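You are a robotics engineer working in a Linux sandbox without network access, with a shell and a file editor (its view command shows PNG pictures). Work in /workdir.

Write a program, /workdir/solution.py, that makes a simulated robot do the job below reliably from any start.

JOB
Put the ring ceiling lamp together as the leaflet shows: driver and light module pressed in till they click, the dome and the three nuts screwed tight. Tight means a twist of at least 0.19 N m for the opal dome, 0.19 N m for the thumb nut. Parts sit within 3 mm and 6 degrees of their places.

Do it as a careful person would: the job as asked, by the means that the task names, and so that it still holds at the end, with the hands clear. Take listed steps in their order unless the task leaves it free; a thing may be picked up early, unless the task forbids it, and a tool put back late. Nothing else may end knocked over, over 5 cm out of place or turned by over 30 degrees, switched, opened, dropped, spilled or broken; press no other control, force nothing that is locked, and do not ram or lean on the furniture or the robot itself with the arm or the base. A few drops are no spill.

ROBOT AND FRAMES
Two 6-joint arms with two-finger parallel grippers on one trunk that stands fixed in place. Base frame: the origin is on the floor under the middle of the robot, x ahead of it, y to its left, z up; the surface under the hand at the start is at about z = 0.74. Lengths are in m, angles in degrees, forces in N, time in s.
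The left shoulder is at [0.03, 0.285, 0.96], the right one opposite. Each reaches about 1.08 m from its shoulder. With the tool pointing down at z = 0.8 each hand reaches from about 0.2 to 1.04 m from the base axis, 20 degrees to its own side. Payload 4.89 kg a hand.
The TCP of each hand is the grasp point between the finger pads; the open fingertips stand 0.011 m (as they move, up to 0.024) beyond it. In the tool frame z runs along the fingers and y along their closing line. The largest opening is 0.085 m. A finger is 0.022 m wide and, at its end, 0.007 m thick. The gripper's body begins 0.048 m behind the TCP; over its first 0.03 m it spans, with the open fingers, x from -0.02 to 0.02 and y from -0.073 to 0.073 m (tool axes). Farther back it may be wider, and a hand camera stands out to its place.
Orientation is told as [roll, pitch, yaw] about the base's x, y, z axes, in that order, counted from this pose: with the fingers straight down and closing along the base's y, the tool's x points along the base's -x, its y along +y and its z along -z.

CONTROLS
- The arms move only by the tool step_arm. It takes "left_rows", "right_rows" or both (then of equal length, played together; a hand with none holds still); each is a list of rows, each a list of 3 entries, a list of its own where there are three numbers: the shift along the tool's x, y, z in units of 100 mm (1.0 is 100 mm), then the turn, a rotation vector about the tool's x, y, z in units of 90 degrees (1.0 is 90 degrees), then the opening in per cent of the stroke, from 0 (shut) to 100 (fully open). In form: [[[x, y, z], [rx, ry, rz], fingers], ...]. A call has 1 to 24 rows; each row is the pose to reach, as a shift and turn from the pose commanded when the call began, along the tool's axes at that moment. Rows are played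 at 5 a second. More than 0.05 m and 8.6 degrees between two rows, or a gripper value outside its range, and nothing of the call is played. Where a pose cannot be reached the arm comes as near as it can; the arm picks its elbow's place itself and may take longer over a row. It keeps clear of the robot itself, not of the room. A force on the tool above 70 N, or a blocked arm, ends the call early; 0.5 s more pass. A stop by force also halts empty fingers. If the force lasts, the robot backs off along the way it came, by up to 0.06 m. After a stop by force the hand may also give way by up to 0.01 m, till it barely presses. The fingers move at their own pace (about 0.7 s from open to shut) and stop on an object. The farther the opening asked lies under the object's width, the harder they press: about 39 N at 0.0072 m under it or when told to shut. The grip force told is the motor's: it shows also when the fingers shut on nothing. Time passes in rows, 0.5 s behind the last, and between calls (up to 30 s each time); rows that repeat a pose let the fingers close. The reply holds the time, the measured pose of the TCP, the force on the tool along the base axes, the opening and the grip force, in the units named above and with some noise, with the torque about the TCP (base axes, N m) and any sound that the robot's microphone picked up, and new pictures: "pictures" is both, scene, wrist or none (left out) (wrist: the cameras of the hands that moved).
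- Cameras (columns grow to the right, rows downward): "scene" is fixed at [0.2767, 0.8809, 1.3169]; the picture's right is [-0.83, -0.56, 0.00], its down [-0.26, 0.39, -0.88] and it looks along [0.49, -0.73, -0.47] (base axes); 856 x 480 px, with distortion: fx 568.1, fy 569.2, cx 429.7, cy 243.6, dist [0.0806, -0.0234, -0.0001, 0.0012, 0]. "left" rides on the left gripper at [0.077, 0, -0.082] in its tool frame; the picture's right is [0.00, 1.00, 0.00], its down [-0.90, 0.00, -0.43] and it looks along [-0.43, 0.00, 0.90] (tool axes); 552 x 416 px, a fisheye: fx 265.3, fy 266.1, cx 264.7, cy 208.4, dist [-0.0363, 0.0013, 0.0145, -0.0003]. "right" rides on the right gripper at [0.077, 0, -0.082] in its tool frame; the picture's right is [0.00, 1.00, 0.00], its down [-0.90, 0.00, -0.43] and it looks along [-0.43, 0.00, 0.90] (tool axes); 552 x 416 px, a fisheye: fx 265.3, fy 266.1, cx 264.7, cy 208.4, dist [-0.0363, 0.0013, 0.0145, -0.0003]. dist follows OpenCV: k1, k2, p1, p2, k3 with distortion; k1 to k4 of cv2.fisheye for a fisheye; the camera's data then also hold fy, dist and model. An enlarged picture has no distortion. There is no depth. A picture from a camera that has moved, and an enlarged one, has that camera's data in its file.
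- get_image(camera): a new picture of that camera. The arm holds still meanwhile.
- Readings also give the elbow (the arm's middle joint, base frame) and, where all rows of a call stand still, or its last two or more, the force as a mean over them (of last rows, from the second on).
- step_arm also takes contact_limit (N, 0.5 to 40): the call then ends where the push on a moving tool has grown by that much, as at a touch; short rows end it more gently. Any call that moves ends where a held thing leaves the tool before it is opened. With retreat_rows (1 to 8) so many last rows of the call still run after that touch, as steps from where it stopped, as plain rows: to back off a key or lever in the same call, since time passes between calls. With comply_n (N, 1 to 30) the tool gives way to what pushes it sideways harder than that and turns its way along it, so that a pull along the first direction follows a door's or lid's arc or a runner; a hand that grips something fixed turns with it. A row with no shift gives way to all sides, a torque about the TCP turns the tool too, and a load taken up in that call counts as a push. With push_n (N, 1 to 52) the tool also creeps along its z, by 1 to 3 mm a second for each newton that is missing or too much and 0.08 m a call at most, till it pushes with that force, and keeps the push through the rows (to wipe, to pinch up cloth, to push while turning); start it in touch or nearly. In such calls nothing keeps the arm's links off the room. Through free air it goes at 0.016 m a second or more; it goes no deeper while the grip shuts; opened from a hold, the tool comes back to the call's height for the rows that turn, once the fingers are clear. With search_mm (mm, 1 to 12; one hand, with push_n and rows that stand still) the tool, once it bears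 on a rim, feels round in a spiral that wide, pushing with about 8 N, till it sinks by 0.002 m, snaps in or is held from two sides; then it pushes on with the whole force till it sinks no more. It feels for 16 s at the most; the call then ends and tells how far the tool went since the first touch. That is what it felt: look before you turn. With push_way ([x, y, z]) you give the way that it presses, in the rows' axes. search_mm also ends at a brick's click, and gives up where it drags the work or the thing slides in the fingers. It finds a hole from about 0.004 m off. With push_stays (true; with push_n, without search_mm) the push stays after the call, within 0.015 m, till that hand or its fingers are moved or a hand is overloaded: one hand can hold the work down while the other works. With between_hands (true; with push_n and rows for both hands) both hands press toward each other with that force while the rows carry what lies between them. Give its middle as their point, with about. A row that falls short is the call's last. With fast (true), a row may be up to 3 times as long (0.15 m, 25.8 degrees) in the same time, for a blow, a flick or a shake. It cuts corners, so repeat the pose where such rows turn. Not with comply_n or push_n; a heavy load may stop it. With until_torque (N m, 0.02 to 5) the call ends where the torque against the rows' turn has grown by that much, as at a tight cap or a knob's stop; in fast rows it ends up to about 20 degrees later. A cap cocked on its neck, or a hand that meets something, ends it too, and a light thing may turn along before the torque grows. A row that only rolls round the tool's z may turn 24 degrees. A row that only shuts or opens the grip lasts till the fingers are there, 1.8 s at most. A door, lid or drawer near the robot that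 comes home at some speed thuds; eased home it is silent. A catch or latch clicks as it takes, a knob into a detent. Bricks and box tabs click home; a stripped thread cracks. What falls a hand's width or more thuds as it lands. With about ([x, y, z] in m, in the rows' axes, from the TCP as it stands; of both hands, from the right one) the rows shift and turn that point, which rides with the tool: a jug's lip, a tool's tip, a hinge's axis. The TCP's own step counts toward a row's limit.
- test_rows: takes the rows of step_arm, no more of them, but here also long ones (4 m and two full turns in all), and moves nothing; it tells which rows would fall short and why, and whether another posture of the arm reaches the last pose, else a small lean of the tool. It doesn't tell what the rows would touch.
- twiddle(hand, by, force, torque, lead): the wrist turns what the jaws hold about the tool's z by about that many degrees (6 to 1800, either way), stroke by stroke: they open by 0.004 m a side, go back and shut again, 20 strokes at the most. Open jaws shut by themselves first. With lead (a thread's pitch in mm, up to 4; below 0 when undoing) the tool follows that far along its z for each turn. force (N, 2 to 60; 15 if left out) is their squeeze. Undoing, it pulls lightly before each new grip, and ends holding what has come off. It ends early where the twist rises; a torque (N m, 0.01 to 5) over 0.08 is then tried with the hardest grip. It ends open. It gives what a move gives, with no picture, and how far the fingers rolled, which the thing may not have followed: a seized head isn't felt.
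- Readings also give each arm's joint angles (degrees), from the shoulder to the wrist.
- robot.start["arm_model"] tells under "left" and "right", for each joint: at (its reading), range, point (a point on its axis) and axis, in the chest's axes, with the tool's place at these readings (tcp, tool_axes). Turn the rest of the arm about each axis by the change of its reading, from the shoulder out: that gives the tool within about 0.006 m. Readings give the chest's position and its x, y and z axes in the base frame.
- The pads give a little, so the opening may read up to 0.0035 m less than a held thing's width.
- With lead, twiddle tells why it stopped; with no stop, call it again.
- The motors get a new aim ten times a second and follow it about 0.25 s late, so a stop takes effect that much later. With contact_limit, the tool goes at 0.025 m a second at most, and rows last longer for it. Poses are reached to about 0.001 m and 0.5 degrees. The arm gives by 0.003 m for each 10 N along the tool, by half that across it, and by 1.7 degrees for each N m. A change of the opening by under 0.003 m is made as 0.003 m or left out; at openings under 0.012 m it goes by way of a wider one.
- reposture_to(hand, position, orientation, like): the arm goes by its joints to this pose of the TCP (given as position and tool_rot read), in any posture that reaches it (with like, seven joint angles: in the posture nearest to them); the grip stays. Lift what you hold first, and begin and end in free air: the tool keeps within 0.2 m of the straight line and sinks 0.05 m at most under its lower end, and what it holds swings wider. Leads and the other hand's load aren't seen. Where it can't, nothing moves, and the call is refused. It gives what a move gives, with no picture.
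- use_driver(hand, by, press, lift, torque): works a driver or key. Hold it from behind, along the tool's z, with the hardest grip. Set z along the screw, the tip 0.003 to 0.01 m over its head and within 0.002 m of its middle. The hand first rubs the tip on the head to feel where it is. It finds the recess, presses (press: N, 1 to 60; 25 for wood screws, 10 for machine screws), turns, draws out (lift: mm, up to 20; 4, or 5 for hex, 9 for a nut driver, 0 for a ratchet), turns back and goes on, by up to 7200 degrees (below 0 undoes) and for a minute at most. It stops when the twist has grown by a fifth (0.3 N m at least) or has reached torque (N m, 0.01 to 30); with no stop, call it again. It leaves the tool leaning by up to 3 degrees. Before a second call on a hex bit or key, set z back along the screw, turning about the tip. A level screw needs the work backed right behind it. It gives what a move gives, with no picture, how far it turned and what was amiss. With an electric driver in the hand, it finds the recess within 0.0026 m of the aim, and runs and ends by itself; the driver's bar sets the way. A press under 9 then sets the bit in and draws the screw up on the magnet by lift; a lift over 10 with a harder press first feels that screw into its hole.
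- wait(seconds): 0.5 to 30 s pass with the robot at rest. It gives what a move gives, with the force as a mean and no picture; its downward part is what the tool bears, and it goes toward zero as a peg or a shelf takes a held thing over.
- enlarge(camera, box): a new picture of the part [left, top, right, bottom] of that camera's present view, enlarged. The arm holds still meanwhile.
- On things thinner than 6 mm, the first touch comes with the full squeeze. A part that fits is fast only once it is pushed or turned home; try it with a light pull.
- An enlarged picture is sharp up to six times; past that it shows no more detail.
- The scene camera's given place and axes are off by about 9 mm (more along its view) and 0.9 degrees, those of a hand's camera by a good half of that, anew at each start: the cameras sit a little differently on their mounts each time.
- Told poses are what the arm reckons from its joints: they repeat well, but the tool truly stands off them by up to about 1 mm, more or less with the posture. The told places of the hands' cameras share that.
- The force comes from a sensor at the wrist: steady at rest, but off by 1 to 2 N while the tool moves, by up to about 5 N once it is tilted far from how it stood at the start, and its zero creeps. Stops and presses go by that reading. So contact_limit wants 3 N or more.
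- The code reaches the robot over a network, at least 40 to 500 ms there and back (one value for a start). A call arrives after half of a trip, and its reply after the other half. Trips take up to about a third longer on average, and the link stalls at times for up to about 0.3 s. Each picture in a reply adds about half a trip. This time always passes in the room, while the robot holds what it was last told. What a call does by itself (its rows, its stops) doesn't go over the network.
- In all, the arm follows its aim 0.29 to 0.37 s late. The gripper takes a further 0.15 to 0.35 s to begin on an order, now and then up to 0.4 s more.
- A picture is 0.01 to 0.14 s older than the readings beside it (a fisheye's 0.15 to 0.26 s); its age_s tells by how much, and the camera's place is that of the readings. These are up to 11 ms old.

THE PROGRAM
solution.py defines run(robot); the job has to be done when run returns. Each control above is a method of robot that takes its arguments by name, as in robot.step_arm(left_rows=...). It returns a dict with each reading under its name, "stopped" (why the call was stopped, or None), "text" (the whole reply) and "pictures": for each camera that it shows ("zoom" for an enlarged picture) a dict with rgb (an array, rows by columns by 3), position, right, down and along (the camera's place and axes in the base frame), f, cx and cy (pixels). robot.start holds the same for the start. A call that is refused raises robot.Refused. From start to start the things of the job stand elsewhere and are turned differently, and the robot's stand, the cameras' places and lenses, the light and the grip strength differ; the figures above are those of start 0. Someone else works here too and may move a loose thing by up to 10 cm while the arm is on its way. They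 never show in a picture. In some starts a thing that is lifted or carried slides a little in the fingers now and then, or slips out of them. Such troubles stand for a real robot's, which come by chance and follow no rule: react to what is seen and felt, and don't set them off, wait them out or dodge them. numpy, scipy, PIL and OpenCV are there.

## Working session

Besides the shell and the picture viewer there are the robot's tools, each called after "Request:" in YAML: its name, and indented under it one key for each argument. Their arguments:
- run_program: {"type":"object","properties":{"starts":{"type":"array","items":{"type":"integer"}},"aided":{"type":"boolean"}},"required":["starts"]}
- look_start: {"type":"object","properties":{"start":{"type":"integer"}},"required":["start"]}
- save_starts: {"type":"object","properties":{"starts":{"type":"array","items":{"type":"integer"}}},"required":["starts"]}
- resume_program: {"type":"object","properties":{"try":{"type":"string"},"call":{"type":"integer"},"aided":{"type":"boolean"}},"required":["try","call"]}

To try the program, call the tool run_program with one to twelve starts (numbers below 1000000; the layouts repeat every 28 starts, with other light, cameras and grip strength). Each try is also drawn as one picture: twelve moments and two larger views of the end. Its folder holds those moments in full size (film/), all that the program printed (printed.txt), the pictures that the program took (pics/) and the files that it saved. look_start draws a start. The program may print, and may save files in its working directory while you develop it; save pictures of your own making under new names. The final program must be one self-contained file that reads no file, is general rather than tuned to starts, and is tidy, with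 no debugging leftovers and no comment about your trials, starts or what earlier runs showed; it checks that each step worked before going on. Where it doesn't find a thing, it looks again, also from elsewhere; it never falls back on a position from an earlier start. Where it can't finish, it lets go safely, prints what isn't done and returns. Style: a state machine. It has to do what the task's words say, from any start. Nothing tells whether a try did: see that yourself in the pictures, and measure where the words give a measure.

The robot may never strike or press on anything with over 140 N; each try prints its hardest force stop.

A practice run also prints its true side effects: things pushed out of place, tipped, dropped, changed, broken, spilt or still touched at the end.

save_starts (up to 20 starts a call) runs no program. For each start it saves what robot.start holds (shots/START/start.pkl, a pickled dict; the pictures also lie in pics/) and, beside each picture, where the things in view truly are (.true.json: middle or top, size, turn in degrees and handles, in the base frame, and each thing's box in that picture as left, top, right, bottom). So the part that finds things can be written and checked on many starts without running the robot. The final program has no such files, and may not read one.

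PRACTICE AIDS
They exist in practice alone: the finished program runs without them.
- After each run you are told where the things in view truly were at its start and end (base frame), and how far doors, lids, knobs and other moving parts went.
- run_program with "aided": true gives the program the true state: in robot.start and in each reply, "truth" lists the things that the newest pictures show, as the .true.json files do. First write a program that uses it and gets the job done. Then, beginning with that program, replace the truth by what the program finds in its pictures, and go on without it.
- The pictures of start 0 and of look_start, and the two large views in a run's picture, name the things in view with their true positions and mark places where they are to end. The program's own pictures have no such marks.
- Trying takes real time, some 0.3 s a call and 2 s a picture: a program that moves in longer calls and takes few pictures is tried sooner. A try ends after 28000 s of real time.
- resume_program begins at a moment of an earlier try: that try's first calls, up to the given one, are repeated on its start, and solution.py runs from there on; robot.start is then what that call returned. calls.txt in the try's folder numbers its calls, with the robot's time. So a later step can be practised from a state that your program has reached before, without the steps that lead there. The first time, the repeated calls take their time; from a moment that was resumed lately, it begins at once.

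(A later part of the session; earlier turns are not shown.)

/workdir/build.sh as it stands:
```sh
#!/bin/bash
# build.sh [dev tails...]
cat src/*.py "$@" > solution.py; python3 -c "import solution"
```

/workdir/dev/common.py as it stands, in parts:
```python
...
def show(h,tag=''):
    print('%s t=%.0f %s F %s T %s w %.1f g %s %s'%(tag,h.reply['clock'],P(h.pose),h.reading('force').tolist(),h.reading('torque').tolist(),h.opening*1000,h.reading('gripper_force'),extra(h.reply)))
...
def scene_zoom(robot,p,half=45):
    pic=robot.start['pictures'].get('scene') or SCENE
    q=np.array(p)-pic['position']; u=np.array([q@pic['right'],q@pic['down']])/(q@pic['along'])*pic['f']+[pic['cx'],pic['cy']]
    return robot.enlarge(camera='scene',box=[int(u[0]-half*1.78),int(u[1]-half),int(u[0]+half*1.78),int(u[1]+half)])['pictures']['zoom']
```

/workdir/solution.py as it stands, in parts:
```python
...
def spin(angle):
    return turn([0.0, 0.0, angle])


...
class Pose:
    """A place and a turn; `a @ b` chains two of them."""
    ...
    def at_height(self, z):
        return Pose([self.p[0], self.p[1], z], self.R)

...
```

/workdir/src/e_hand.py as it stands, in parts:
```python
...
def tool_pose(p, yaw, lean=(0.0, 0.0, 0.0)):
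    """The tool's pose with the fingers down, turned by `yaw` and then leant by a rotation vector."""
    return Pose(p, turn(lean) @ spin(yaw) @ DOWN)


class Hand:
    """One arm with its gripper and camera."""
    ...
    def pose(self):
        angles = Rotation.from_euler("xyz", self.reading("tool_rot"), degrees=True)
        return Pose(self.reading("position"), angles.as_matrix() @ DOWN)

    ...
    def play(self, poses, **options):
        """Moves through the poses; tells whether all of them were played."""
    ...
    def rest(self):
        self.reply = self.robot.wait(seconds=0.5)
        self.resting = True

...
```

```bash
cd /workdir && cat src/c_view.py
```

```text
# ---------------------------------------------------------------------------------------------
# Pictures, and laying a shape over them
# ---------------------------------------------------------------------------------------------

def fingertip(opening):
    """How far the fingertips stand beyond the TCP."""
    return float(np.sqrt(0.0575 ** 2 - (opening / 2 - 0.0054) ** 2) - 0.0332)


def gripper_boxes(opening):
    """The gripper as boxes (lowest corner, highest corner) in the tool frame, fingers first."""
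    tip, pad = fingertip(opening), opening / 2
    half = [((-0.011, pad, tip - 0.008), (0.011, pad + 0.008, tip)),
            ((-0.011, pad, tip - 0.038), (0.011, pad + 0.015, tip - 0.007)),
            ((-0.020, pad + 0.002, tip - 0.046), (0.020, pad + 0.017, tip - 0.036)),
            ((-0.020, 0.6 * pad, tip - 0.064), (0.020, pad + 0.034, tip - 0.044)),
            ((-0.020, 0.3 * pad, tip - 0.082), (0.020, 0.6 * pad + 0.051, tip - 0.064)),
            ((-0.020, 0.0, -0.105), (0.020, 0.074, tip - 0.082))]
    boxes = half + [((a[0], -b[1], a[2]), (b[0], -a[1], b[2])) for a, b in half]
    return np.array(boxes + [((-0.020, -0.030, -0.105), (0.020, 0.030, -0.048)),
                             ((-0.057, -0.040, -0.160), (0.040, 0.040, -0.082)),
                             ((0.040, -0.016, -0.127), (0.104, 0.016, -0.081))])


def behind_boxes(points, eye, boxes):
    rays = (eye - points + 1e-12)[:, None]
    a, b = (boxes[:, 0] - points[:, None]) / rays, (boxes[:, 1] - points[:, None]) / rays
    return (np.maximum(np.minimum(a, b).max(2), 0) < np.minimum(np.maximum(a, b).min(2), 1)).any(1)


def behind_tubes(points, eye, tubes, grow):
    """Which points upright tubes (centre, inner and outer radius, foot, top) hide from the eye."""
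    rays = eye - points + 1e-12
    hidden = np.zeros(len(points), bool)
    for centre, inner, outer, low, high in tubes:
        ends = (np.array([[low - grow], [high + grow]]) - points[:, 2]) / rays[:, 2]
        enter, leave = np.maximum(ends.min(0), 0), np.minimum(ends.max(0), 1)
        a = (points - centre + rays * enter[:, None])[:, :2]
        run = (rays * (leave - enter)[:, None])[:, :2]
        t = np.clip(-np.sum(a * run, 1) / (np.sum(run * run, 1) + 1e-18), 0, 1)
        nearest = np.linalg.norm(a + run * t[:, None], axis=1)
        farthest = np.maximum(np.linalg.norm(a, axis=1), np.linalg.norm(a + run, axis=1))
        hidden |= (leave > enter) & (nearest < outer + grow) & (farthest > inner - grow)
    return hidden


def suits(grey, brass, hue, channel, sign):
    """How strongly these steps of brightness, yellowness and hue speak for an edge of the given kind."""
    plain = np.where(channel == BRASS, brass, grey)
    return np.where(channel == ANY, np.hypot(grey, 2.5 * hue), np.where(sign == 0, np.abs(plain), plain * sign))


class View:
    """A picture of a hand's camera, with the tool's pose and opening at that moment."""

    def __init__(self, picture, tool_position, opening, mount):
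        axes = np.c_[picture["right"], picture["down"], picture["along"]]
        self.tool = Pose(tool_position, Rotation.from_matrix(axes @ CAMERA_AXES.T).as_matrix())
        self.camera = self.tool @ mount
        self.opening = opening
        self.focal = np.array([picture["f"], picture.get("fy", picture["f"])])
        self.centre = np.array([picture["cx"], picture["cy"]])
        self.fisheye = np.array(picture["dist"]) if picture.get("model") == "fisheye" else None
        self.rgb = np.asarray(picture["rgb"], np.float32)
        self.size = np.array(self.rgb.shape[1::-1])
        grey = self.rgb.mean(2)
        logs = np.log(cv2.GaussianBlur(self.rgb, (0, 0), 0.7) + 25)
        self.channels = [np.log(grey + 25), (self.rgb[..., :2].mean(2) - self.rgb[..., 2]) / 100,
                         logs[..., :2].mean(2) - logs[..., 2]]
        self.cache = {}

    def project(self, points):
        local = self.camera.into(points)
        if self.fisheye is None:
            return local[..., :2] / np.maximum(local[..., 2:], 1e-3) * self.focal + self.centre
        off = np.linalg.norm(local[..., :2], axis=-1, keepdims=True) + 1e-12
        angle = np.arctan2(off, local[..., 2:])
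        bent = angle * np.polyval(np.r_[self.fisheye[::-1], 1], angle ** 2)
        return local[..., :2] * bent / off * self.focal + self.centre

    def on_level(self, pixels, z):
        """Where the rays of these pixels meet the level z."""
        flat = (np.asarray(pixels, float) - self.centre) / self.focal
        if self.fisheye is not None:
            angle = bent = np.linalg.norm(flat, axis=-1, keepdims=True) + 1e-12
            for _ in range(8):
                angle = bent / np.polyval(np.r_[self.fisheye[::-1], 1], angle ** 2)
            flat = flat * np.tan(np.minimum(angle, 1.5)) / bent
        rays = np.concatenate([flat, np.ones_like(flat[..., :1])], -1) @ self.camera.R.T
        return self.camera.p + rays * (z - self.camera.p[2]) / np.minimum(rays[..., 2:], -1e-6)

    def shows(self, points, others=()):
        """Which points lie in the picture, hidden neither by the gripper nor by other things."""
        pixels = self.project(points)
        seen = np.all((pixels > 4) & (pixels < self.size - 5), 1)
        seen &= unit(self.camera.into(points))[:, 2] > np.cos(np.radians(57))
        boxes = gripper_boxes(self.opening)[:-1] + np.array([[-0.001], [0.001]])
        seen &= ~behind_boxes(self.tool.into(points), self.tool.into(self.camera.p), boxes)
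        for shape, pose in others:
            seen &= ~behind_tubes(pose.into(points), pose.into(self.camera.p), shape.tubes, 0.0008)
        return seen

    def edges(self, shape, pose, others=()):
        """The shape's visible edge points, their normals across the line of sight, and their kinds."""
        eye = pose.into(self.camera.p)
        rows = shape.edges(eye)
        rows = rows[~behind_tubes(rows[:, :3], eye, shape.blinds, -0.0004)]
        rows = rows[self.shows(pose.out(rows[:, :3]), others)]
        normals = unit(np.cross(rows[:, 3:6], rows[:, :3] - eye))
        normals *= np.sign(np.sum(normals * rows[:, 6:9], 1))[:, None]
        return pose.out(rows[:, :3]), normals @ pose.R.T, rows[:, 9:]

    def slopes(self, pixels, kinds, blur):
        """How well each place along the rows of pixels (half a pixel apart) suits its kind of edge."""
        x, y = pixels[..., 0].astype(np.float32), pixels[..., 1].astype(np.float32)
        grey, brass, hue = (ndimage.gaussian_filter1d(
            cv2.remap(channel, x, y, cv2.INTER_LINEAR, borderMode=cv2.BORDER_REPLICATE),
            2 * blur, axis=1, order=1) * 5 * blur for channel in self.channels)
        return suits(grey, brass, hue, kinds[:, :1], kinds[:, 1:2])

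    def gradients(self, blur):
        blur = round(2 * blur + 0.4) / 2
        if blur not in self.cache:
            smooth = [cv2.GaussianBlur(channel, (0, 0), blur) for channel in self.channels]
            self.cache[blur] = [np.dstack(np.gradient(channel)[::-1]) * np.float32(2.5 * blur) for channel in smooth]
        return self.cache[blur]

    def match(self, shape, pose, others, window):
        """Seeks the picture's edge within `window` of each of the shape's edge points.

        Gives the points, their normals, how far along these the edges lie, the size of a pixel
        there, and whether an edge was found.
        """
        points, normals, kinds = self.edges(shape, pose, others)
        if not len(points):
            return points, normals, np.zeros(0), np.zeros(0), np.zeros(0, bool)
        pixel = 1e-4 / np.linalg.norm(self.project(points + 1e-4 * normals) - self.project(points), axis=1)
        span = np.maximum(window, 2 * pixel)
        reach = int(np.max(2 * span / pixel)) + 7
        offsets = np.arange(-reach, reach + 1) * pixel[:, None] / 2
        slope = self.slopes(self.project(points[:, None] + offsets[..., None] * normals[:, None]), kinds, 0.9)
        peaks = (slope >= np.roll(slope, 1, 1)) & (slope > np.roll(slope, -1, 1)) & (np.abs(offsets) < span[:, None])
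        merit = np.where(peaks, np.maximum(slope, 0) * (1 - 0.7 * (offsets / span[:, None]) ** 2), 0)
        rows, best = np.arange(len(points)), np.clip(merit.argmax(1), 1, 2 * reach - 1)
        before, top, after = (slope[rows, best + k] for k in (-1, 0, 1))
        shift = offsets[rows, best] + pixel * (before - after) / np.minimum(4 * (before - 2 * top + after), -1e-9)
        return points, normals, shift, pixel, merit[rows, best] > 0.035


def robust_weights(shift, pixel, found, window):
    noise = np.hypot(0.35 * pixel, 0.00008)
    return found / noise ** 2 / (1 + (shift / np.maximum(2 * noise, window / 2.5)) ** 2) ** 2


class Fit:
    """A shape's pose as the pictures show it, and the share of its edges that lie where they should."""

    def __init__(self, shape, pose, share, count, spread):
        self.shape, self.pose, self.share, self.count, self.spread = shape, pose, share, count, spread


def fit(views, shape, pose, play, others=(), frame=None, windows=(0.003, 0.002, 0.0015, 0.001, 0.0007)):
    """Moves the shape until its edges lie on those of the pictures.

    `play` tells how far it may be from `pose`: three shifts and three turns along the axes of `frame`.
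    """
    frame = np.eye(3) if frame is None else frame
    stiffness = 1 / np.r_[play[:3], np.radians(play[3:])] ** 2
    moved = np.zeros(6)
    for window in windows:
        matches = [view.match(shape, pose, others, window) for view in views]
        points, normals, shift, pixel, found = (np.concatenate(column) for column in zip(*matches))
        levers = np.c_[normals @ frame, np.cross(points - pose.p, normals) @ frame]
        step = np.zeros(6)
        for _ in range(4):
            weights = robust_weights(shift - levers @ step, pixel, found, window) / 8
            normal = levers.T @ (levers * weights[:, None]) + np.diag(stiffness)
            step = np.linalg.solve(normal, levers.T @ (weights * shift) - stiffness * moved)
        moved += step
        pose = Pose(pose.p + frame @ step[:3], turn(np.degrees(frame @ step[3:])) @ pose.R)
    good = found & (np.abs(shift - levers @ step) < np.maximum(0.9 * pixel, 0.0004))
    return Fit(shape, pose, good.sum() / max(len(good), 12), len(good), np.sqrt(np.diag(np.linalg.inv(normal))))


def agreement(view, shape, pose, shifts, others=(), keyed=False, blur=0.0012):
    """For each shift of the shape, how well the picture's edges follow its own, from 0 to 1."""
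    points, normals, kinds = view.edges(shape, pose, others)
    if keyed:
        points, normals, kinds = (column[kinds[:, 2] > 0] for column in (points, normals, kinds))
    if len(points) < 6:
        return np.zeros(len(shifts))
    pixels = view.project(points + shifts[:, None]).astype(np.float32)
    across = view.project(points + 1e-4 * normals) - view.project(points)
    gradients = view.gradients(np.clip(blur * 1e4 * np.median(np.linalg.norm(across, axis=1)), 0.8, 6))
    grey, brass, hue = (np.sum(cv2.remap(gradient, pixels, None, cv2.INTER_LINEAR) * unit(across), -1)
                        for gradient in gradients)
    return np.clip(suits(grey, brass, hue, kinds[:, 0], kinds[:, 1]) / 0.3, -0.3, 1).mean(1)


def sweep(view, shape, pose, reach, others=(), turns=(0.0,), step=0.0012):
    """The level shift and the turn of the shape that suit the picture best."""
    line_up = np.arange(-reach, reach + step / 2, step)
    shifts = np.array([(x, y, 0.0) for x in line_up for y in line_up])
    best = (-np.inf, pose)
    for angle in turns:
        turned = Pose(pose.p, spin(angle) @ pose.R)
        scores = agreement(view, shape, turned, shifts, others, blur=step)
        if scores.max() > best[0]:
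            best = (scores.max(), turned.shifted(shifts[scores.argmax()]))
    return best[1]


def best_turn(view, shape, pose, others=()):
    """The shape turned about its axis so that its keyed edges suit the picture best."""
    poses = [pose @ Pose(R=spin(angle)) for angle in np.arange(0.0, shape.period, 1.5)]
    return max(poses, key=lambda turned: agreement(view, shape, turned, np.zeros((1, 3)), others, True)[0])


def calibrate(views, shape, pose, mount):
    """Finds where the camera sits on the hand, from views of one thing taken with the hand turned differently.

    Gives the camera's pose in the tool frame and the thing's fit.
    """
    stiffness = 1 / np.r_[[0.006] * 3, np.radians([0.8] * 3), 0.02, 0.02, 0.002, np.radians([0.1, 0.1, 5.0])] ** 2
    poses = [fit([view], shape, sweep(view, shape, pose, 0.014), [0.006] * 3 + [1, 1, 3]).pose for view in views]
    moved = np.zeros(12)
    for window in (0.001, 0.002, 0.001, 0.0007):
        rows = []
        for view, seen in zip(views, poses):
            points, normals, shift, pixel, found = view.match(shape, seen, (), min(window, 0.001))
            own = seen.into(points)
            rows.append((own, view.camera.into(points + normals * shift[:, None]), normals @ view.camera.R, pixel,
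                         robust_weights(shift, pixel, found, 0.001)))
        for _ in range(4):
            normal, pull = np.diag(stiffness), -stiffness * moved
            for view, (own, edge, normals, pixel, weights) in zip(views, rows):
                camera = view.tool @ mount
                points, outward = pose.out(own), normals @ camera.R.T
                shift = np.sum((edge - camera.into(points)) * normals, 1)
                levers = np.c_[-normals, -np.cross(edge, normals), outward, np.cross(points - pose.p, outward)]
                normal = normal + levers.T @ (levers * weights[:, None]) / 8
                pull = pull + levers.T @ (weights * shift) / 8
            step = np.linalg.solve(normal, pull)
            moved += step
            mount = mount @ Pose(step[:3], turn(np.degrees(step[3:6])))
            pose = Pose(pose.p + step[6:9], turn(np.degrees(step[9:])) @ pose.R)
        poses = [pose] * len(views)
        for view in views:
            view.camera = view.tool @ mount
    return mount, fit(views, shape, pose, [0.001] * 3 + [0.01, 0.01, 1], windows=(0.001, 0.0007))
```

```bash
cd /workdir && cat src/e_hand.py dev/common.py dev/e4.py
```

```text
# ---------------------------------------------------------------------------------------------
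# A hand
# ---------------------------------------------------------------------------------------------

STROKE = 0.085


def tool_pose(p, yaw, lean=(0.0, 0.0, 0.0)):
    """The tool's pose with the fingers down, turned by `yaw` and then leant by a rotation vector."""
    return Pose(p, turn(lean) @ spin(yaw) @ DOWN)


class Hand:
    """One arm with its gripper and camera."""

    def __init__(self, robot, name):
        self.robot, self.name = robot, name
        self.side = 1 if name == "left" else -1
        self.shoulder = np.add(robot.start["chest position"], robot.start["arm_model"][name]["point"][0])
        self.mount = Pose(CAMERA_AT, CAMERA_AXES)
        self.calibrated = False
        self.reply = robot.start
        self.aim = self.pose
        self.asked = STROKE
        self.resting = True

    def reading(self, what):
        return np.array(self.reply[self.name + "_" + what])

    @property
    def pose(self):
        angles = Rotation.from_euler("xyz", self.reading("tool_rot"), degrees=True)
        return Pose(self.reading("position"), angles.as_matrix() @ DOWN)

    @property
    def opening(self):
        return float(self.reading("opening"))

    def posture(self, pose):
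        """The distance from shoulder to wrist at this pose of the tool, and the arm's bearing."""
        wrist = pose.p - 0.242 * pose.R[:, 2] - self.shoulder
        out = bearing(wrist) + self.side * np.degrees(np.arcsin(0.127 / max(np.hypot(*wrist[:2]), 0.13)))
        wrist = wrist - 0.1 * unit(np.cross(pose.R[:, 2], heading(out + 90)))
        return np.hypot(wrist @ heading(out), wrist[2]), out

    def roll(self, pose):
        """How far the wrist is rolled from its middle at this pose."""
        return wrap(Pose(R=pose.R @ DOWN).yaw - self.posture(pose)[1])

    def reaches(self, pose, roll=160.0):
        return 0.3 < self.posture(pose)[0] < 0.806 and abs(self.roll(pose)) < roll

    def path(self, start, end, step, turn_step=8.0):
        """Poses from one to the other, with the wrist rolled the way round that its joint allows."""
        leans = [lean_of(-pose.R[:, 2]) for pose in (start, end)]
        yaws = [self.roll(pose) + self.posture(pose)[1] for pose in (start, end)]
        angle = np.hypot(yaws[1] - yaws[0], np.linalg.norm(leans[1] - leans[0]))
        count = int(np.ceil(max(np.linalg.norm(end.p - start.p) / step, angle / turn_step, 1)))
        return [tool_pose(*(a + (b - a) * t for a, b in ((start.p, end.p), yaws, leans)))
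                for t in np.arange(1, count + 1) / count]

    def play(self, poses, **options):
        """Moves through the poses; tells whether all of them were played."""
        self.resting = False
        for first in range(0, len(poses), 20):
            chunk = poses[first:first + 20]
            rows = [[(10 * self.aim.into(pose.p)).tolist(), (turn_of(self.aim.R.T @ pose.R) / 90).tolist(),
                     100 * self.asked / STROKE] for pose in chunk]
            self.reply = self.robot.step_arm(**{self.name + "_rows": rows}, **options)
            self.aim = chunk[-1]
            if self.reply["stopped"]:
                self.aim = self.pose
                return False
        return True

    def go(self, *targets, step=0.04, **options):
        """Moves along straight lines, easing in and out."""
        poses, start = [], self.aim
        for target in targets:
            poses += self.path(start, target, step)
            start = target
        if np.linalg.norm(poses[0].p - self.aim.p) > 0.012:
            poses = self.path(self.aim, poses[0], step / 2, 90.0) + poses[1:]
            before = poses[-2] if len(poses) > 1 else self.aim
            poses = poses[:-1] + self.path(before, poses[-1], step / 3, 90.0)
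        done = self.play(poses, **options)
        if done and self.strays(0.0012, 0.7) and np.linalg.norm(self.reading("force")) < 8:
            self.rest()
            if self.strays(0.0012, 0.7):
                self.aim = self.pose
        return done

    def strays(self, distance, angle, target=None):
        target = target or self.aim
        return (np.linalg.norm(self.pose.p - target.p) > distance
                or np.linalg.norm(turn_of(target.R @ self.pose.R.T)) > angle)

    def corrected(self, target):
        """The aim that takes the tool from where it truly stands to the target."""
        return Pose(self.aim.p + target.p - self.pose.p, target.R @ self.pose.R.T @ self.aim.R)

    def settle(self, target):
        """Brings the tool as near to the target as the joints' friction lets it come."""
        for _ in range(3):
            if apart(self.pose.p, target.p) < 0.0003 and not self.strays(0.001, 0.4, target):
                break
            self.play(self.path(self.aim, self.corrected(target), 0.01))

    def fingers(self, opening):
        self.asked = float(np.clip(opening, 0.0, STROKE))
        self.play([self.aim] * 2)

    def rest(self):
        self.reply = self.robot.wait(seconds=0.5)
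        self.resting = True

    def view(self, points=None):
        """A picture from the hand's camera: the whole of it, or enlarged around the points."""
        if not self.resting:
            self.rest()
        if points is None:
            picture = self.robot.get_image(camera=self.name)["pictures"][self.name]
        else:
            whole = View(self.robot.start["pictures"][self.name], MIDDLE, STROKE, self.mount)
            whole.camera = self.pose @ self.mount
            pixels = whole.project(points)
            low, high = np.clip([pixels.min(0), pixels.max(0)], 0, whole.size - 1)
            half = min(max(np.max(high - low) / 2, 45), 170)
            middle = np.clip((low + high) / 2, half, whole.size - 1 - half)
            box = np.round(np.r_[middle - half, middle + half]).astype(int).tolist()
            picture = self.robot.enlarge(camera=self.name, box=box)["pictures"]["zoom"]
        return View(picture, self.pose.p, self.opening, self.mount)


# ---- development only ----
import pickle
LOG=[]
_fit=fit
def draw(view,fits,others=()):
    im=view.rgb[:,:,::-1].astype(np.uint8).copy()
    for f in fits:
        p,n,s,px,ok=view.match(f.shape,f.pose,others,.0008)
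        if len(p):
            for u,g in zip(view.project(p),ok&(np.abs(s)<np.maximum(.9*px,.0004))): cv2.circle(im,tuple((u*16).astype(int)),14,(0,255,0) if g else (0,0,255),-1,cv2.LINE_AA,4)
    return im
def P(pose): return '(%s | lean %s yaw %.2f)'%((pose.p*1000).round(2).tolist(),lean_of(pose.R[:,2]*np.sign(pose.R[2,2]))[:2].round(2).tolist(),(pose if pose.R[2,2]>0 else Pose(R=pose.R@DOWN)).yaw)
def F(f): return '%s %s share %.2f n %d sd %s'%(f.shape.name,P(f.pose),f.share,f.count,np.r_[f.spread[:3]*1000,np.degrees(f.spread[3:])].round(2).tolist())
def extra(r):
    return ' ; '.join(l for l in r['text'].split('\n') if not l.startswith(('left_','right_','clock','chest')) and 'joints allow' not in l)
def show(h,tag=''):
    print('%s t=%.0f %s F %s T %s w %.1f g %s %s'%(tag,h.reply['clock'],P(h.pose),h.reading('force').tolist(),h.reading('torque').tolist(),h.opening*1000,h.reading('gripper_force'),extra(h.reply)))
def around(shape,pose,margin=.01):
    r=shape.radius+margin; top=STUD_TOP if shape is CANOPY else shape.height
    return pose.out(lathe([(r,0),(r if shape is not CANOPY else .07+margin,top)],12))
def scene_zoom(robot,p,half=45):
    pic=robot.start['pictures'].get('scene') or SCENE
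    q=np.array(p)-pic['position']; u=np.array([q@pic['right'],q@pic['down']])/(q@pic['along'])*pic['f']+[pic['cx'],pic['cy']]
    return robot.enlarge(camera='scene',box=[int(u[0]-half*1.78),int(u[1]-half),int(u[0]+half*1.78),int(u[1]+half)])['pictures']['zoom']
def run(robot):
    L=Hand(robot,'left'); Rt=Hand(robot,'right')
    T={}
    for t in robot.start['truth']: T.setdefault(t['name'],[]).append(Pose([*t['centre'][:2],.74],spin(t['yaw'])))
    N=[0]
    def save(view,fits,tag,others=()):
        N[0]+=1; cv2.imwrite('d%02d_%s.png'%(N[0],tag),draw(view,fits,others))
        for f in fits: print(N[0],tag,F(f))
        LOG.append((tag,view.rgb.astype(np.uint8),view.focal,view.centre,view.fisheye,view.tool.p,view.tool.R,view.camera.p,view.camera.R,view.opening,[(f.shape.name,f.pose.p,f.pose.R) for f in fits]))
    def side(tag,p):
        N[0]+=1; cv2.imwrite('d%02d_%s.png'%(N[0],tag),scene_zoom(robot,p)['rgb'][:,:,::-1])
    Rt.go(tool_pose([.45,-.5,1.08],0))
    lamp=T['lamp canopy'][0]; views=[]
    for yaw,lean in((90,0),(0,-15),(-100,0)):
        R=tool_pose([0,0,0],yaw,[0,lean,0]).R
        L.go(Pose(lamp.p+[0,0,.05]-R@[-.035,0,.135],R)); views.append(L.view(around(CANOPY,lamp)))
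    L.mount,f=calibrate(views,CANOPY,lamp,L.mount); lamp=f.pose; table=lamp.p[2]
    d=Pose(CAMERA_AT,CAMERA_AXES).inverse()@L.mount; print('cal',d.p*1000,turn_of(d.R))
    for v in views: save(v,[f],'cal')
    TRAVEL=table+.17
    def up(): return L.aim.at_height(max(TRAVEL,L.aim.p[2]))
    def pick(shape,pose,grasp_of):
        g=grasp_of(pose); L.asked=STROKE
        L.go(up(),g.at_height(TRAVEL),g.at_height(table+(.11 if shape.radius<.05 else .16)))
        pose=pose.at_height(table)
        v=L.view(around(shape,pose)); f=fit([v],shape,sweep(v,shape,pose,.006),[.003,.003,.0002,.05,.05,3]); save(v,[f],'table')
        g=grasp_of(f.pose); L.asked=min(STROKE,shape.width+.018)
        L.go(g.shifted([0,0,.03])); L.go(g,step=.005,contact_limit=6); L.settle(g); show(L,'at')
        L.fingers(0); show(L,'shut'); held=L.pose.inverse()@f.pose
        L.go(L.aim.shifted([0,0,.04]),step=.015); L.rest(); show(L,'lifted')
        return in_hand(shape,held)
    def in_hand(shape,held):
        pose=L.pose@held; v=L.view(around(shape,pose,.004)) if shape.radius<.05 else L.view()
        f=fit([v],shape,v.tool@held,[.001,.001,.001,1.5,1.5,1.5],frame=v.tool.R); save(v,[f],'hand')
        new=v.tool.inverse()@f.pose; print('   held change',((new.p-held.p)*1000).round(2),turn_of(new.R@held.R.T).round(2))
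        return new
    def top_grasp(shape,yaw_of):
        return lambda pose: tool_pose(pose.p+[0,0,shape.tips+fingertip(shape.width)],yaw_of(pose))
    def target(seat,held,period,yaw=None):
        best=None
        for k in np.arange(0,360,period or 5):
            t=seat@Pose(R=spin(k))@held.inverse()
            c=abs(wrap(Pose(R=t.R@DOWN).yaw-(yaw or 0)))
            if best is None or c<best[0]: best=(c,t)
        return best[1]
    def lower(t,heights,limit=5):
        for z,step in heights:
            ok=L.go(L.corrected(t.shifted([0,0,z])),step=step,contact_limit=limit); L.rest(); show(L,'  low %.0f: left %.1f'%(z*1000,(L.pose.p[2]-t.p[2])*1000))
            if not ok: return False
        return True
    def release(w):
        L.fingers(w); L.go(L.aim.shifted([0,0,.02]),step=.01); L.go(up())
    try:
        # driver
        held=pick(DRIVER,T['lamp driver'][0],top_grasp(DRIVER,lambda p:wrap(p.yaw+90,180)))
        t=target(lamp@Pose([0,0,.005]),held,180)
        L.go(up(),t.at_height(TRAVEL),t.shifted([0,0,.03])); held=in_hand(DRIVER,held); t=target(lamp@Pose([0,0,.005]),held,180)
        L.settle(t.shifted([0,0,.012])); lower(t,[(.003,.001),(-.002,.001)]); side('driver',lamp.p+[0,0,.05])
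        for push in(10,20,30):
            L.play([L.aim]*8,push_n=push); L.aim=L.pose; show(L,'push %d left %.1f'%(push,(L.pose.p[2]-t.p[2])*1000))
            if 'click' in L.reply['text']: break
        release(.078); side('driver',lamp.p+[0,0,.05])
        L.asked=STROKE; L.go(tool_pose(lamp.p+[.02,0,.18],0)); v=L.view(around(CANOPY,lamp)); f=fit([v],CANOPY,lamp,[.002,.002,.0001,.02,.02,1],[(DRIVER,lamp@Pose([0,0,.005]))]); save(v,[f,fit([v],DRIVER,lamp@Pose([0,0,.005]),[.0003,.0003,.003,1,1,1])],'lamp'); lamp=f.pose
        # plate
        held=pick(PLATE,T['cover plate'][0],top_grasp(PLATE,lambda p:wrap(p.yaw+90,60)))
        seat=lamp@Pose([0,0,.0273]); t=target(seat,held,120)
        L.go(up(),t.at_height(TRAVEL),t.shifted([0,0,.095])); held=in_hand(PLATE,held); t=target(seat,held,120)
        L.settle(t.shifted([0,0,.089])); side('plate',lamp.p+[0,0,.08]); save(L.view(),[],'plate')
        if lower(t,[(.078,.001),(.05,.004),(.02,.004),(.004,.004),(-.002,.001)]) or L.pose.p[2]-t.p[2]<.003: release(.06)
        else: return
        side('plate',lamp.p+[0,0,.05])
        L.asked=STROKE; L.go(tool_pose(lamp.p+[.02,0,.18],0)); v=L.view(around(CANOPY,lamp)); f=fit([v],PLATE,seat,[.002,.002,.002,.5,.5,1]); save(v,[f,fit([v],Studs(.035),lamp,[.001,.001,.0001,.02,.02,1])],'lamp'); plate=f.pose
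        # module
        held=pick(MODULE,T['light module'][0],top_grasp(MODULE,lambda p:0))
        seat=plate@Pose([0,0,.0034]); yaw=wrap(lamp.yaw+90,60); t=target(seat,held,0,yaw)
        L.go(up(),t.at_height(TRAVEL),t.shifted([0,0,.035])); held=in_hand(MODULE,held); t=target(seat,held,0,yaw)
        L.settle(t.shifted([0,0,.018])); lower(t,[(.008,.001),(-.002,.001)]); side('module',lamp.p+[0,0,.05])
        for push in(10,20,30):
            L.play([L.aim]*8,push_n=push); L.aim=L.pose; show(L,'push %d left %.1f'%(push,(L.pose.p[2]-t.p[2])*1000))
            if 'click' in L.reply['text']: break
        release(.05); side('module',lamp.p+[0,0,.05])
        # dome
        held=pick(DOME,T['opal dome'][0],top_grasp(DOME,lambda p:0))
        t=target(seat,held,0,yaw+12)
        L.go(up(),t.at_height(TRAVEL),t.shifted([0,0,.035])); held=in_hand(DOME,held); t=target(seat,held,0,yaw+12)
        L.settle(t.shifted([0,0,.026])); lower(t,[(.016,.001),(-.002,.001)],4); side('dome',lamp.p+[0,0,.05])
        print('STATE',repr((lamp.p.tolist(),lamp.yaw,t.p.tolist(),L.mount.p.tolist(),turn_of(L.mount.R).tolist())))
    finally:
        pickle.dump(LOG,open('log.pkl','wb'))
```

```bash
cd /workdir && ls runs/006_start3 runs/006_start3/film | head -70; tail -30 runs/006_start3/printed.txt; cat mo.py; cat shots/3/pics/000_scene.true.json | head -c 3500
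```

```text
runs/006_start3:
calls.txt
d01_cal.png
d02_cal.png
d03_cal.png
d04_table.png
d05_hand.png
d06_hand.png
d07_driver.png
d08_driver.png
d09_lamp.png
d10_table.png
d11_hand.png
d12_hand.png
d13_plate.png
d14_plate.png
d15_plate.png
d16_lamp.png
d17_table.png
d18_hand.png
d19_hand.png
d20_module.png
d21_module.png
d22_table.png
d23_hand.png
d24_hand.png
d25_dome.png
film
film.png
log.pkl
pics
printed.txt
solution.py

runs/006_start3/film:
00_0s.png
01_22s.png
02_33s.png
03_52s.png
04_65s.png
05_81s.png
06_94s.png
07_113s.png
08_126s.png
09_149s.png
10_167s.png
11_195s.png
  low 50: left 49.7 t=98 ([676.1, 141.5, 843.9] | lean [0.43, -0.37] yaw 3.90) F [0.1, 0.0, -1.8] T [-0.01, 0.01, 0.01] w 48.8 g 42.6 
  low 20: left 20.1 t=102 ([675.6, 141.7, 814.3] | lean [0.43, -0.37] yaw 3.90) F [-0.1, -0.6, -2.0] T [0.09, -0.01, 0.02] w 48.8 g 42.6 
  low 4: left 4.2 t=105 ([675.9, 141.7, 798.4] | lean [0.42, -0.38] yaw 3.40) F [0.2, -0.1, -2.0] T [0.02, 0.0, 0.01] w 48.8 g 42.1 
  low -2: left 1.1 t=108 ([676.2, 141.7, 795.3] | lean [0.1, 0.01] yaw 3.40) F [0.1, 0.4, -2.1] T [-0.04, 0.01, 0.0] w 48.8 g 42.6 
16 lamp cover plate ([676.89, 141.49, 768.43] | lean [-0.16, 0.02] yaw -87.65) share 0.76 n 201 sd [0.07, 0.07, 0.17, 0.16, 0.17, 0.29]
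16 lamp studs ([676.74, 141.44, 740.65] | lean [-0.12, 0.0] yaw -86.29) share 0.87 n 118 sd [0.07, 0.1, 0.09, 0.02, 0.02, 0.07]
17 table light module ([843.25, 182.38, 740.47] | lean [-0.0, -0.0] yaw -5.35) share 1.00 n 116 sd [0.08, 0.04, 0.16, 0.05, 0.05, 2.11]
at t=126 ([843.9, 182.7, 778.3] | lean [-0.3, 0.3] yaw 0.20) F [-0.3, -0.2, -0.8] T [0.04, -0.04, 0.01] w 58.3 g 0.0 
shut t=129 ([843.8, 182.8, 778.2] | lean [-0.3, 0.3] yaw 0.20) F [0.0, 0.1, -0.7] T [0.01, 0.01, 0.01] w 39.5 g 42.2 
lifted t=133 ([843.8, 182.8, 818.0] | lean [-0.3, 0.3] yaw 0.20) F [0.1, 0.1, -0.9] T [-0.01, 0.02, 0.0] w 39.5 g 42.1 
18 hand light module ([843.56, 182.87, 780.33] | lean [0.02, -0.5] yaw -5.44) share 0.88 n 100 sd [0.19, 0.1, 0.2, 0.29, 0.27, 1.42]
   held change [-0.31  0.53 -0.06] [-0.08 -0.49  0.12]
19 hand light module ([676.35, 141.38, 806.13] | lean [-0.08, 0.22] yaw -2.35) share 1.00 n 100 sd [0.14, 0.09, 0.17, 0.27, 0.24, 1.38]
   held change [-0.12 -0.    0.1 ] [ 0.01 -0.07 -0.14]
  low 8: left 10.1 t=146 ([677.6, 142.5, 819.7] | lean [-1.04, 0.74] yaw 3.21) F [-0.5, -0.3, 3.4] T [0.04, 0.12, 0.01] w 39.5 g 42.9 
  low -2: left 6.6 t=148 ([677.8, 142.1, 816.2] | lean [-0.94, 0.75] yaw 3.21) F [-0.5, 0.4, -0.1] T [-0.04, -0.02, 0.04] w 39.5 g 42.5 
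push 10 left 5.6 t=151 ([678.0, 141.9, 815.2] | lean [-0.94, 0.65] yaw 3.21) F [-0.4, 3.0, 8.6] T [-0.07, 0.04, 0.04] w 39.5 g 42.3 
push 20 left 0.7 t=153 ([677.8, 141.7, 810.3] | lean [-0.73, 0.46] yaw 3.20) F [-2.4, 3.7, 19.4] T [0.13, 0.14, 0.03] w 39.5 g 42.9 heard: snap
push 30 left 0.6 t=156 ([677.9, 141.7, 810.2] | lean [-0.63, 0.47] yaw 3.20) F [-5.0, 4.5, 28.1] T [0.19, 0.17, 0.04] w 39.5 g 42.9 
22 table dome ([833.42, -22.58, 740.56] | lean [-0.0, -0.0] yaw -125.08) share 1.00 n 90 sd [0.07, 0.05, 0.14, 0.05, 0.05, 1.54]
at t=173 ([833.6, -22.7, 773.2] | lean [0.1, -0.4] yaw 0.00) F [0.1, 0.4, 0.1] T [-0.05, 0.03, 0.01] w 76.0 g 0.0 
shut t=176 ([833.6, -22.7, 773.5] | lean [0.1, -0.4] yaw 0.00) F [0.5, 0.4, 0.3] T [-0.06, 0.08, 0.02] w 57.6 g 42.7 
lifted t=180 ([833.6, -23.0, 813.5] | lean [0.1, -0.4] yaw 0.00) F [0.3, 0.3, -0.9] T [-0.03, 0.05, 0.0] w 57.6 g 42.6 
23 hand dome ([833.6, -22.88, 780.98] | lean [-0.16, -0.43] yaw -124.85) share 0.97 n 69 sd [0.15, 0.09, 0.13, 0.4, 0.73, 1.27]
   held change [-0.17  0.03 -0.42] [ 0.12 -0.4  -0.14]
24 hand dome ([676.43, 140.75, 806.32] | lean [-0.11, -0.08] yaw -107.50) share 1.00 n 69 sd [0.15, 0.09, 0.13, 0.41, 0.73, 1.27]
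   held change [0.04 0.01 0.16] [ 0.   -0.14 -0.05]
  low 16: left 16.0 t=191 ([676.3, 141.4, 820.5] | lean [0.07, 0.13] yaw 17.30) F [0.2, -0.1, -0.4] T [0.02, 0.03, 0.0] w 57.6 g 42.7 
  low -2: left 6.7 t=195 ([677.0, 141.2, 811.2] | lean [0.07, 0.13] yaw 17.30) F [0.8, 0.8, 0.5] T [-0.09, -0.03, 0.01] w 57.6 g 42.4 
STATE ([0.6766264235511017, 0.14167710283560517, 0.7406688371059721], -86.29865731333764, [0.6773166158371611, 0.14148407747063393, 0.8045135688229537], [0.07323960142504533, -0.0016882618248569312, -0.0846885120772212], [-19.806585533849614, -20.1435313407109, 88.52835498070046])
import cv2,numpy as np,sys,glob
def mont(ims,cols,out,scale=1.0):
    h=max(i.shape[0] for i in ims); w=max(i.shape[1] for i in ims)
    ims=[cv2.copyMakeBorder(i,0,h-i.shape[0],0,w-i.shape[1],cv2.BORDER_CONSTANT) for i in ims]
    while len(ims)%cols: ims.append(np.zeros_like(ims[0]))
    m=np.vstack([np.hstack(ims[i:i+cols]) for i in range(0,len(ims),cols)])
    if scale!=1: m=cv2.resize(m,None,fx=scale,fy=scale,interpolation=cv2.INTER_AREA if scale<1 else cv2.INTER_CUBIC)
    cv2.imwrite(out,m)
if __name__=='__main__':
    run=glob.glob('runs/%03d_*'%int(sys.argv[1]))[0]; cols=int(sys.argv[2]); scale=float(sys.argv[3])
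    fs=[f for a in sys.argv[4:] for f in sorted(glob.glob(run+'/pics/%03d_*.png'%int(a)) if a.isdigit() else glob.glob(run+'/'+a))]
    ims=[]
    for f in fs:
        im=cv2.imread(f); cv2.putText(im,f.split('/')[-1][:-4],(5,15),0,0.5,(0,0,255),1); ims.append(im)
    mont(ims,cols,'v/m.png',scale)
{"time_s": 0.0, "things": [{"name": "lamp canopy", "centre": [0.677, 0.142, 0.796], "size": [0.17, 0.17, 0.112], "yaw": -86.0, "tilt": 0, "foot_top_z": [0.74, 0.852], "box": [419, 194, 518, 285]}, {"name": "cover plate", "centre": [0.847, 0.341, 0.748], "size": [0.168, 0.169, 0.017], "yaw": -93.0, "tilt": 0, "foot_top_z": [0.74, 0.757], "box": [263, 248, 366, 293]}, {"name": "small light ring", "centre": [0.595, 0.546, 0.754], "size": [0.2, 0.2, 0.028], "yaw": -67.0, "tilt": 0, "foot_top_z": [0.74, 0.768], "box": [210, 321, 382, 431]}, {"name": "large light ring", "centre": [0.717, -0.311, 0.754], "size": [0.26, 0.26, 0.028], "yaw": 168.0, "tilt": 0, "foot_top_z": [0.74, 0.768], "box": [529, 169, 651, 214]}, {"name": "spacer sleeve", "centre": [0.509, 0.385, 0.753], "size": [0.018, 0.018, 0.026], "yaw": 99.0, "tilt": 0, "foot_top_z": [0.74, 0.766], "box": [435, 335, 449, 360]}, {"name": "spacer sleeve", "centre": [0.622, -0.05, 0.753], "size": [0.018, 0.018, 0.026], "yaw": -118.0, "tilt": 0, "foot_top_z": [0.74, 0.766], "box": [553, 227, 563, 243]}, {"name": "spacer sleeve", "centre": [0.667, 0.281, 0.753], "size": [0.018, 0.018, 0.026], "yaw": 61.0, "tilt": 0, "foot_top_z": [0.74, 0.766], "box": [408, 274, 420, 294]}, {"name": "lamp driver", "centre": [0.498, 0.289, 0.75], "size": [0.066, 0.032, 0.02], "yaw": 139.0, "tilt": 0, "foot_top_z": [0.74, 0.76], "box": [480, 308, 512, 344]}, {"name": "light module", "centre": [0.843, 0.183, 0.752], "size": [0.04, 0.04, 0.023], "yaw":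 -4.0, "tilt": 0, "foot_top_z": [0.74, 0.763], "box": [375, 228, 397, 248]}, {"name": "opal dome", "centre": [0.833, -0.022, 0.76], "size": [0.058, 0.058, 0.04], "yaw": -125.0, "tilt": 0, "foot_top_z": [0.74, 0.78], "box": [450, 198, 478, 223]}, {"name": "thumb nut", "centre": [0.606, 0.341, 0.749], "size": [0.025, 0.025, 0.018], "yaw": 164.0, "tilt": 0, "foot_top_z": [0.74, 0.758], "box": [406, 304, 423, 321]}, {"name": "thumb nut", "centre": [0.899, 0.167, 0.749], "size": [0.025, 0.025, 0.018], "yaw": -149.0, "tilt": 0, "foot_top_z": [0.74, 0.758], "box": [367, 224, 380, 236]}, {"name": "thumb nut", "centre": [0.908, -0.033, 0.749], "size": [0.025, 0.025, 0.018], "yaw": 117.0, "tilt": 0, "foot_top_z": [0.74, 0.758], "box": [435, 199, 447, 209]}]}
```

View /workdir/start0/pics/000_scene.png

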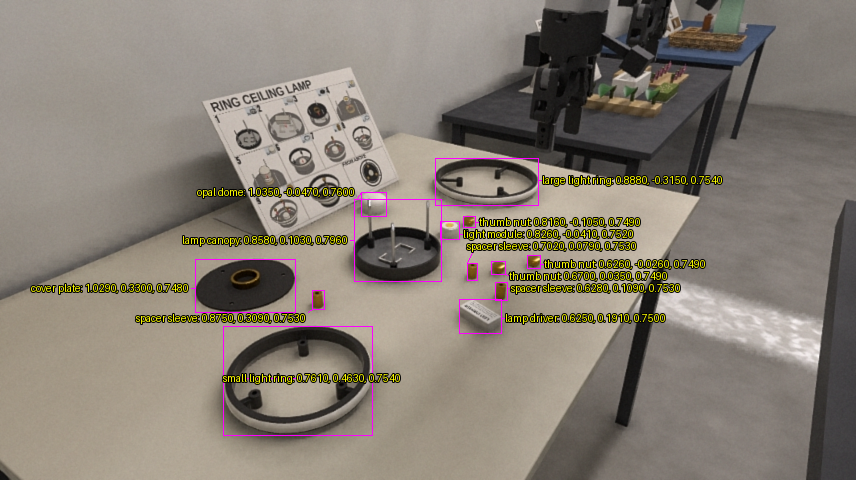

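```bash
cd /workdir && cat >> dev/common.py <<'EOF'
class Proxy:
    def __init__(self,robot,start):
        self._r=robot; base=pickle.load(open('/workdir/shots/%d/start.pkl'%start,'rb'))
        self.start=dict(base); self.start.update({k:v for k,v in robot.start.items() if k!='pictures'})
    def __getattr__(self,k): return getattr(self._r,k)
EOF
cat > dev/e5.py <<'EOF'
def run(robot):
    robot=Proxy(robot,3)
    L=Hand(robot,'left'); L.rest(); L.aim=L.pose; L.asked=0
    lamp=Pose([0.67663,0.14168,0.74067],spin(-86.3))
    def side(tag,p): cv2.imwrite('d_%s.png'%tag,scene_zoom(robot,p,60)['rgb'][:,:,::-1])
    show(L,'start')
    p=L.pose.p
    for yaw in np.arange(13,-62,-5):
        t=tool_pose([0.6773,0.1415,L.pose.p[2]],yaw)
        L.play([t]*3,push_n=4); L.aim=L.aim.at_height(L.pose.p[2]); show(L,'%.0f'%yaw); 
        if L.reply['stopped']: print(L.reply['stopped'])
        if yaw in(-27,): side('a',lamp.p+[0,0,.08])
    side('b',lamp.p+[0,0,.08])
    print(L.reply['text'])
EOF
./build.sh dev/common.py dev/e5.py
```

```text
(no output)
```

Request:
resume_program:
  try: "006_start3"
  call: 138
  aided: true

```text
start 3: the program ran to its end; ended at 216 s after 18 calls; force stops 0; side effects: ringlamp dome is still touched; picture: runs/007_start3/film.png
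truly, at the start (base frame, m): lamp canopy middle [0.677, 0.142, 0.796], turned -86.0 degrees; cover plate middle [0.847, 0.341, 0.748], turned -93.0 degrees; small light ring middle [0.595, 0.546, 0.754], turned -67.0 degrees; large light ring middle [0.717, -0.311, 0.754], turned 168.0 degrees; spacer sleeve middle [0.509, 0.385, 0.753], turned 99.0 degrees; spacer sleeve middle [0.622, -0.05, 0.753], turned -118.0 degrees; spacer sleeve middle [0.667, 0.281, 0.753], turned 61.0 degrees; lamp driver middle [0.498, 0.289, 0.75], turned 139.0 degrees; light module middle [0.843, 0.183, 0.752], turned -4.0 degrees; opal dome middle [0.833, -0.022, 0.76], turned -125.0 degrees; thumb nut middle [0.606, 0.341, 0.749], turned 164.0 degrees; thumb nut middle [0.899, 0.167, 0.749], turned -149.0 degrees; thumb nut middle [0.908, -0.033, 0.749], turned 117.0 degrees
truly, at the end (base frame, m): lamp canopy middle [0.677, 0.142, 0.796], turned -86.0 degrees; cover plate middle [0.677, 0.141, 0.776], turned -86.0 degrees; small light ring middle [0.595, 0.546, 0.754], turned -67.0 degrees; large light ring middle [0.717, -0.311, 0.754], turned 168.0 degrees; spacer sleeve middle [0.509, 0.385, 0.753], turned 99.0 degrees; spacer sleeve middle [0.622, -0.05, 0.753], turned -118.0 degrees; spacer sleeve middle [0.667, 0.281, 0.753], turned 61.0 degrees; lamp driver middle [0.677, 0.142, 0.756], turned 94.0 degrees; light module middle [0.677, 0.142, 0.783], turned -1.0 degrees; opal dome middle [0.677, 0.142, 0.797], turned 178.0 degrees; thumb nut middle [0.606, 0.341, 0.749], turned 164.0 degrees; thumb nut middle [0.899, 0.167, 0.749], turned -149.0 degrees; thumb nut middle [0.908, -0.033, 0.749], turned 117.0 degrees; leaflet middle [1.059, 0.104, 0.873], turned -92.0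 degrees
 ([677.0, 141.3, 811.3] | lean [0.08, 0.11] yaw 8.30) F [-0.5, 0.4, 2.2] T [-0.02, 0.0, 0.05] w 57.6 g 42.2 
3 t=200 ([677.0, 141.3, 811.2] | lean [0.1, 0.01] yaw 3.00) F [-1.2, 0.6, 4.4] T [-0.02, 0.0, 0.05] w 57.6 g 42.9 
-2 t=202 ([677.0, 141.2, 811.2] | lean [0.1, 0.1] yaw -2.10) F [-0.8, 0.4, 5.2] T [0.02, 0.07, 0.04] w 57.6 g 42.7 
-7 t=203 ([677.0, 141.2, 811.2] | lean [0.11, 0.09] yaw -6.90) F [-1.1, 0.6, 4.6] T [0.0, 0.01, 0.04] w 57.6 g 42.8 
-12 t=204 ([677.2, 141.4, 811.1] | lean [0.12, 0.08] yaw -11.90) F [-2.1, -1.4, 3.6] T [0.02, 0.0, 0.02] w 57.6 g 42.6 
-17 t=205 ([677.2, 141.3, 811.1] | lean [0.12, 0.07] yaw -17.00) F [-0.2, 0.0, 3.0] T [0.02, 0.05, 0.03] w 57.6 g 42.6 
-22 t=207 ([677.2, 141.3, 811.0] | lean [0.13, 0.06] yaw -21.90) F [-0.5, 0.6, 4.8] T [-0.05, 0.13, 0.03] w 57.6 g 42.3 
-27 t=208 ([677.2, 141.3, 811.0] | lean [0.13, 0.04] yaw -26.70) F [-0.2, 0.6, 2.9] T [-0.07, 0.03, 0.03] w 57.6 g 42.6 
-32 t=210 ([677.3, 141.4, 811.0] | lean [0.14, 0.03] yaw -31.60) F [-1.0, 0.3, 2.2] T [-0.02, -0.05, 0.04] w 57.6 g 42.3 
-37 t=211 ([677.4, 141.5, 810.8] | lean [0.06, 0.08] yaw -36.90) F [-0.1, 0.5, 1.6] T [0.18, -0.19, 0.04] w 57.6 g 42.7 
-42 t=212 ([677.4, 141.5, 810.8] | lean [0.07, 0.07] yaw -41.70) F [0.4, 1.1, 2.1] T [0.1, -0.15, 0.04] w 57.6 g 42.3 
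-47 t=214 ([677.4, 141.5, 810.7] | lean [0.0, -0.0] yaw -47.10) F [-0.9, 0.2, 3.3] T [0.14, -0.14, 0.02] w 57.6 g 42.9 
-52 t=215 ([677.4, 141.5, 810.7] | lean [0.06, -0.08] yaw -52.00) F [0.1, 0.1, 2.9] T [0.04, 0.02, 0.06] w 57.6 g 42.4 
-57 t=216 ([677.4, 141.4, 810.6] | lean [0.05, -0.08] yaw -56.90) F [-0.2, 0.6, 3.1] T [-0.04, -0.02, 0.04] w 57.6 g 42.2 
clock: 216.2
left_position: [0.6774, 0.1414, 0.8106]
left_tool_rot: [0.1, 0.0, -56.9]
left_force: [-0.2, 0.6, 3.1]
left_mean force: [-0.29, 0.54, 3.64]
left_torque: [-0.04, -0.02, 0.04]
left_opening: 0.0576
left_gripper_force: 42.2
left_joint angles: [12.9, 37.4, 0.0, 91.4, 128.8, 90.0, -44.0]
left_elbow: [0.3099, 0.3559, 1.2981]
right_position: [0.4496, -0.5004, 1.0798]
right_tool_rot: [0.0, -0.1, 0.0]
right_force: [-0.3, 0.0, -0.9]
right_mean force: [-0.38, 0.08, -0.85]
right_torque: [0.0, -0.04, -0.01]
right_opening: 0.0851
right_gripper_force: 0.0
right_joint angles: [-31.3, -15.7, 0.0, 112.6, 97.0, 90.0, -31.3]
right_elbow: [-0.0341, -0.354, 1.3692]
left joints allow a turn about the tool's z of: [130.0, -220.0]
chest position: [-0.0001, -0.0, 0.96]
chest axes: [[1.0, 0.0, 0.0001], [0.0, 1.0, 0.0], [-0.0001, 0.0, 1.0]]
```

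```bash
cd /workdir && python3 mo.py 7 1 1.0 'd_a.png' 'd_b.png'
```

```text
(no output)
```

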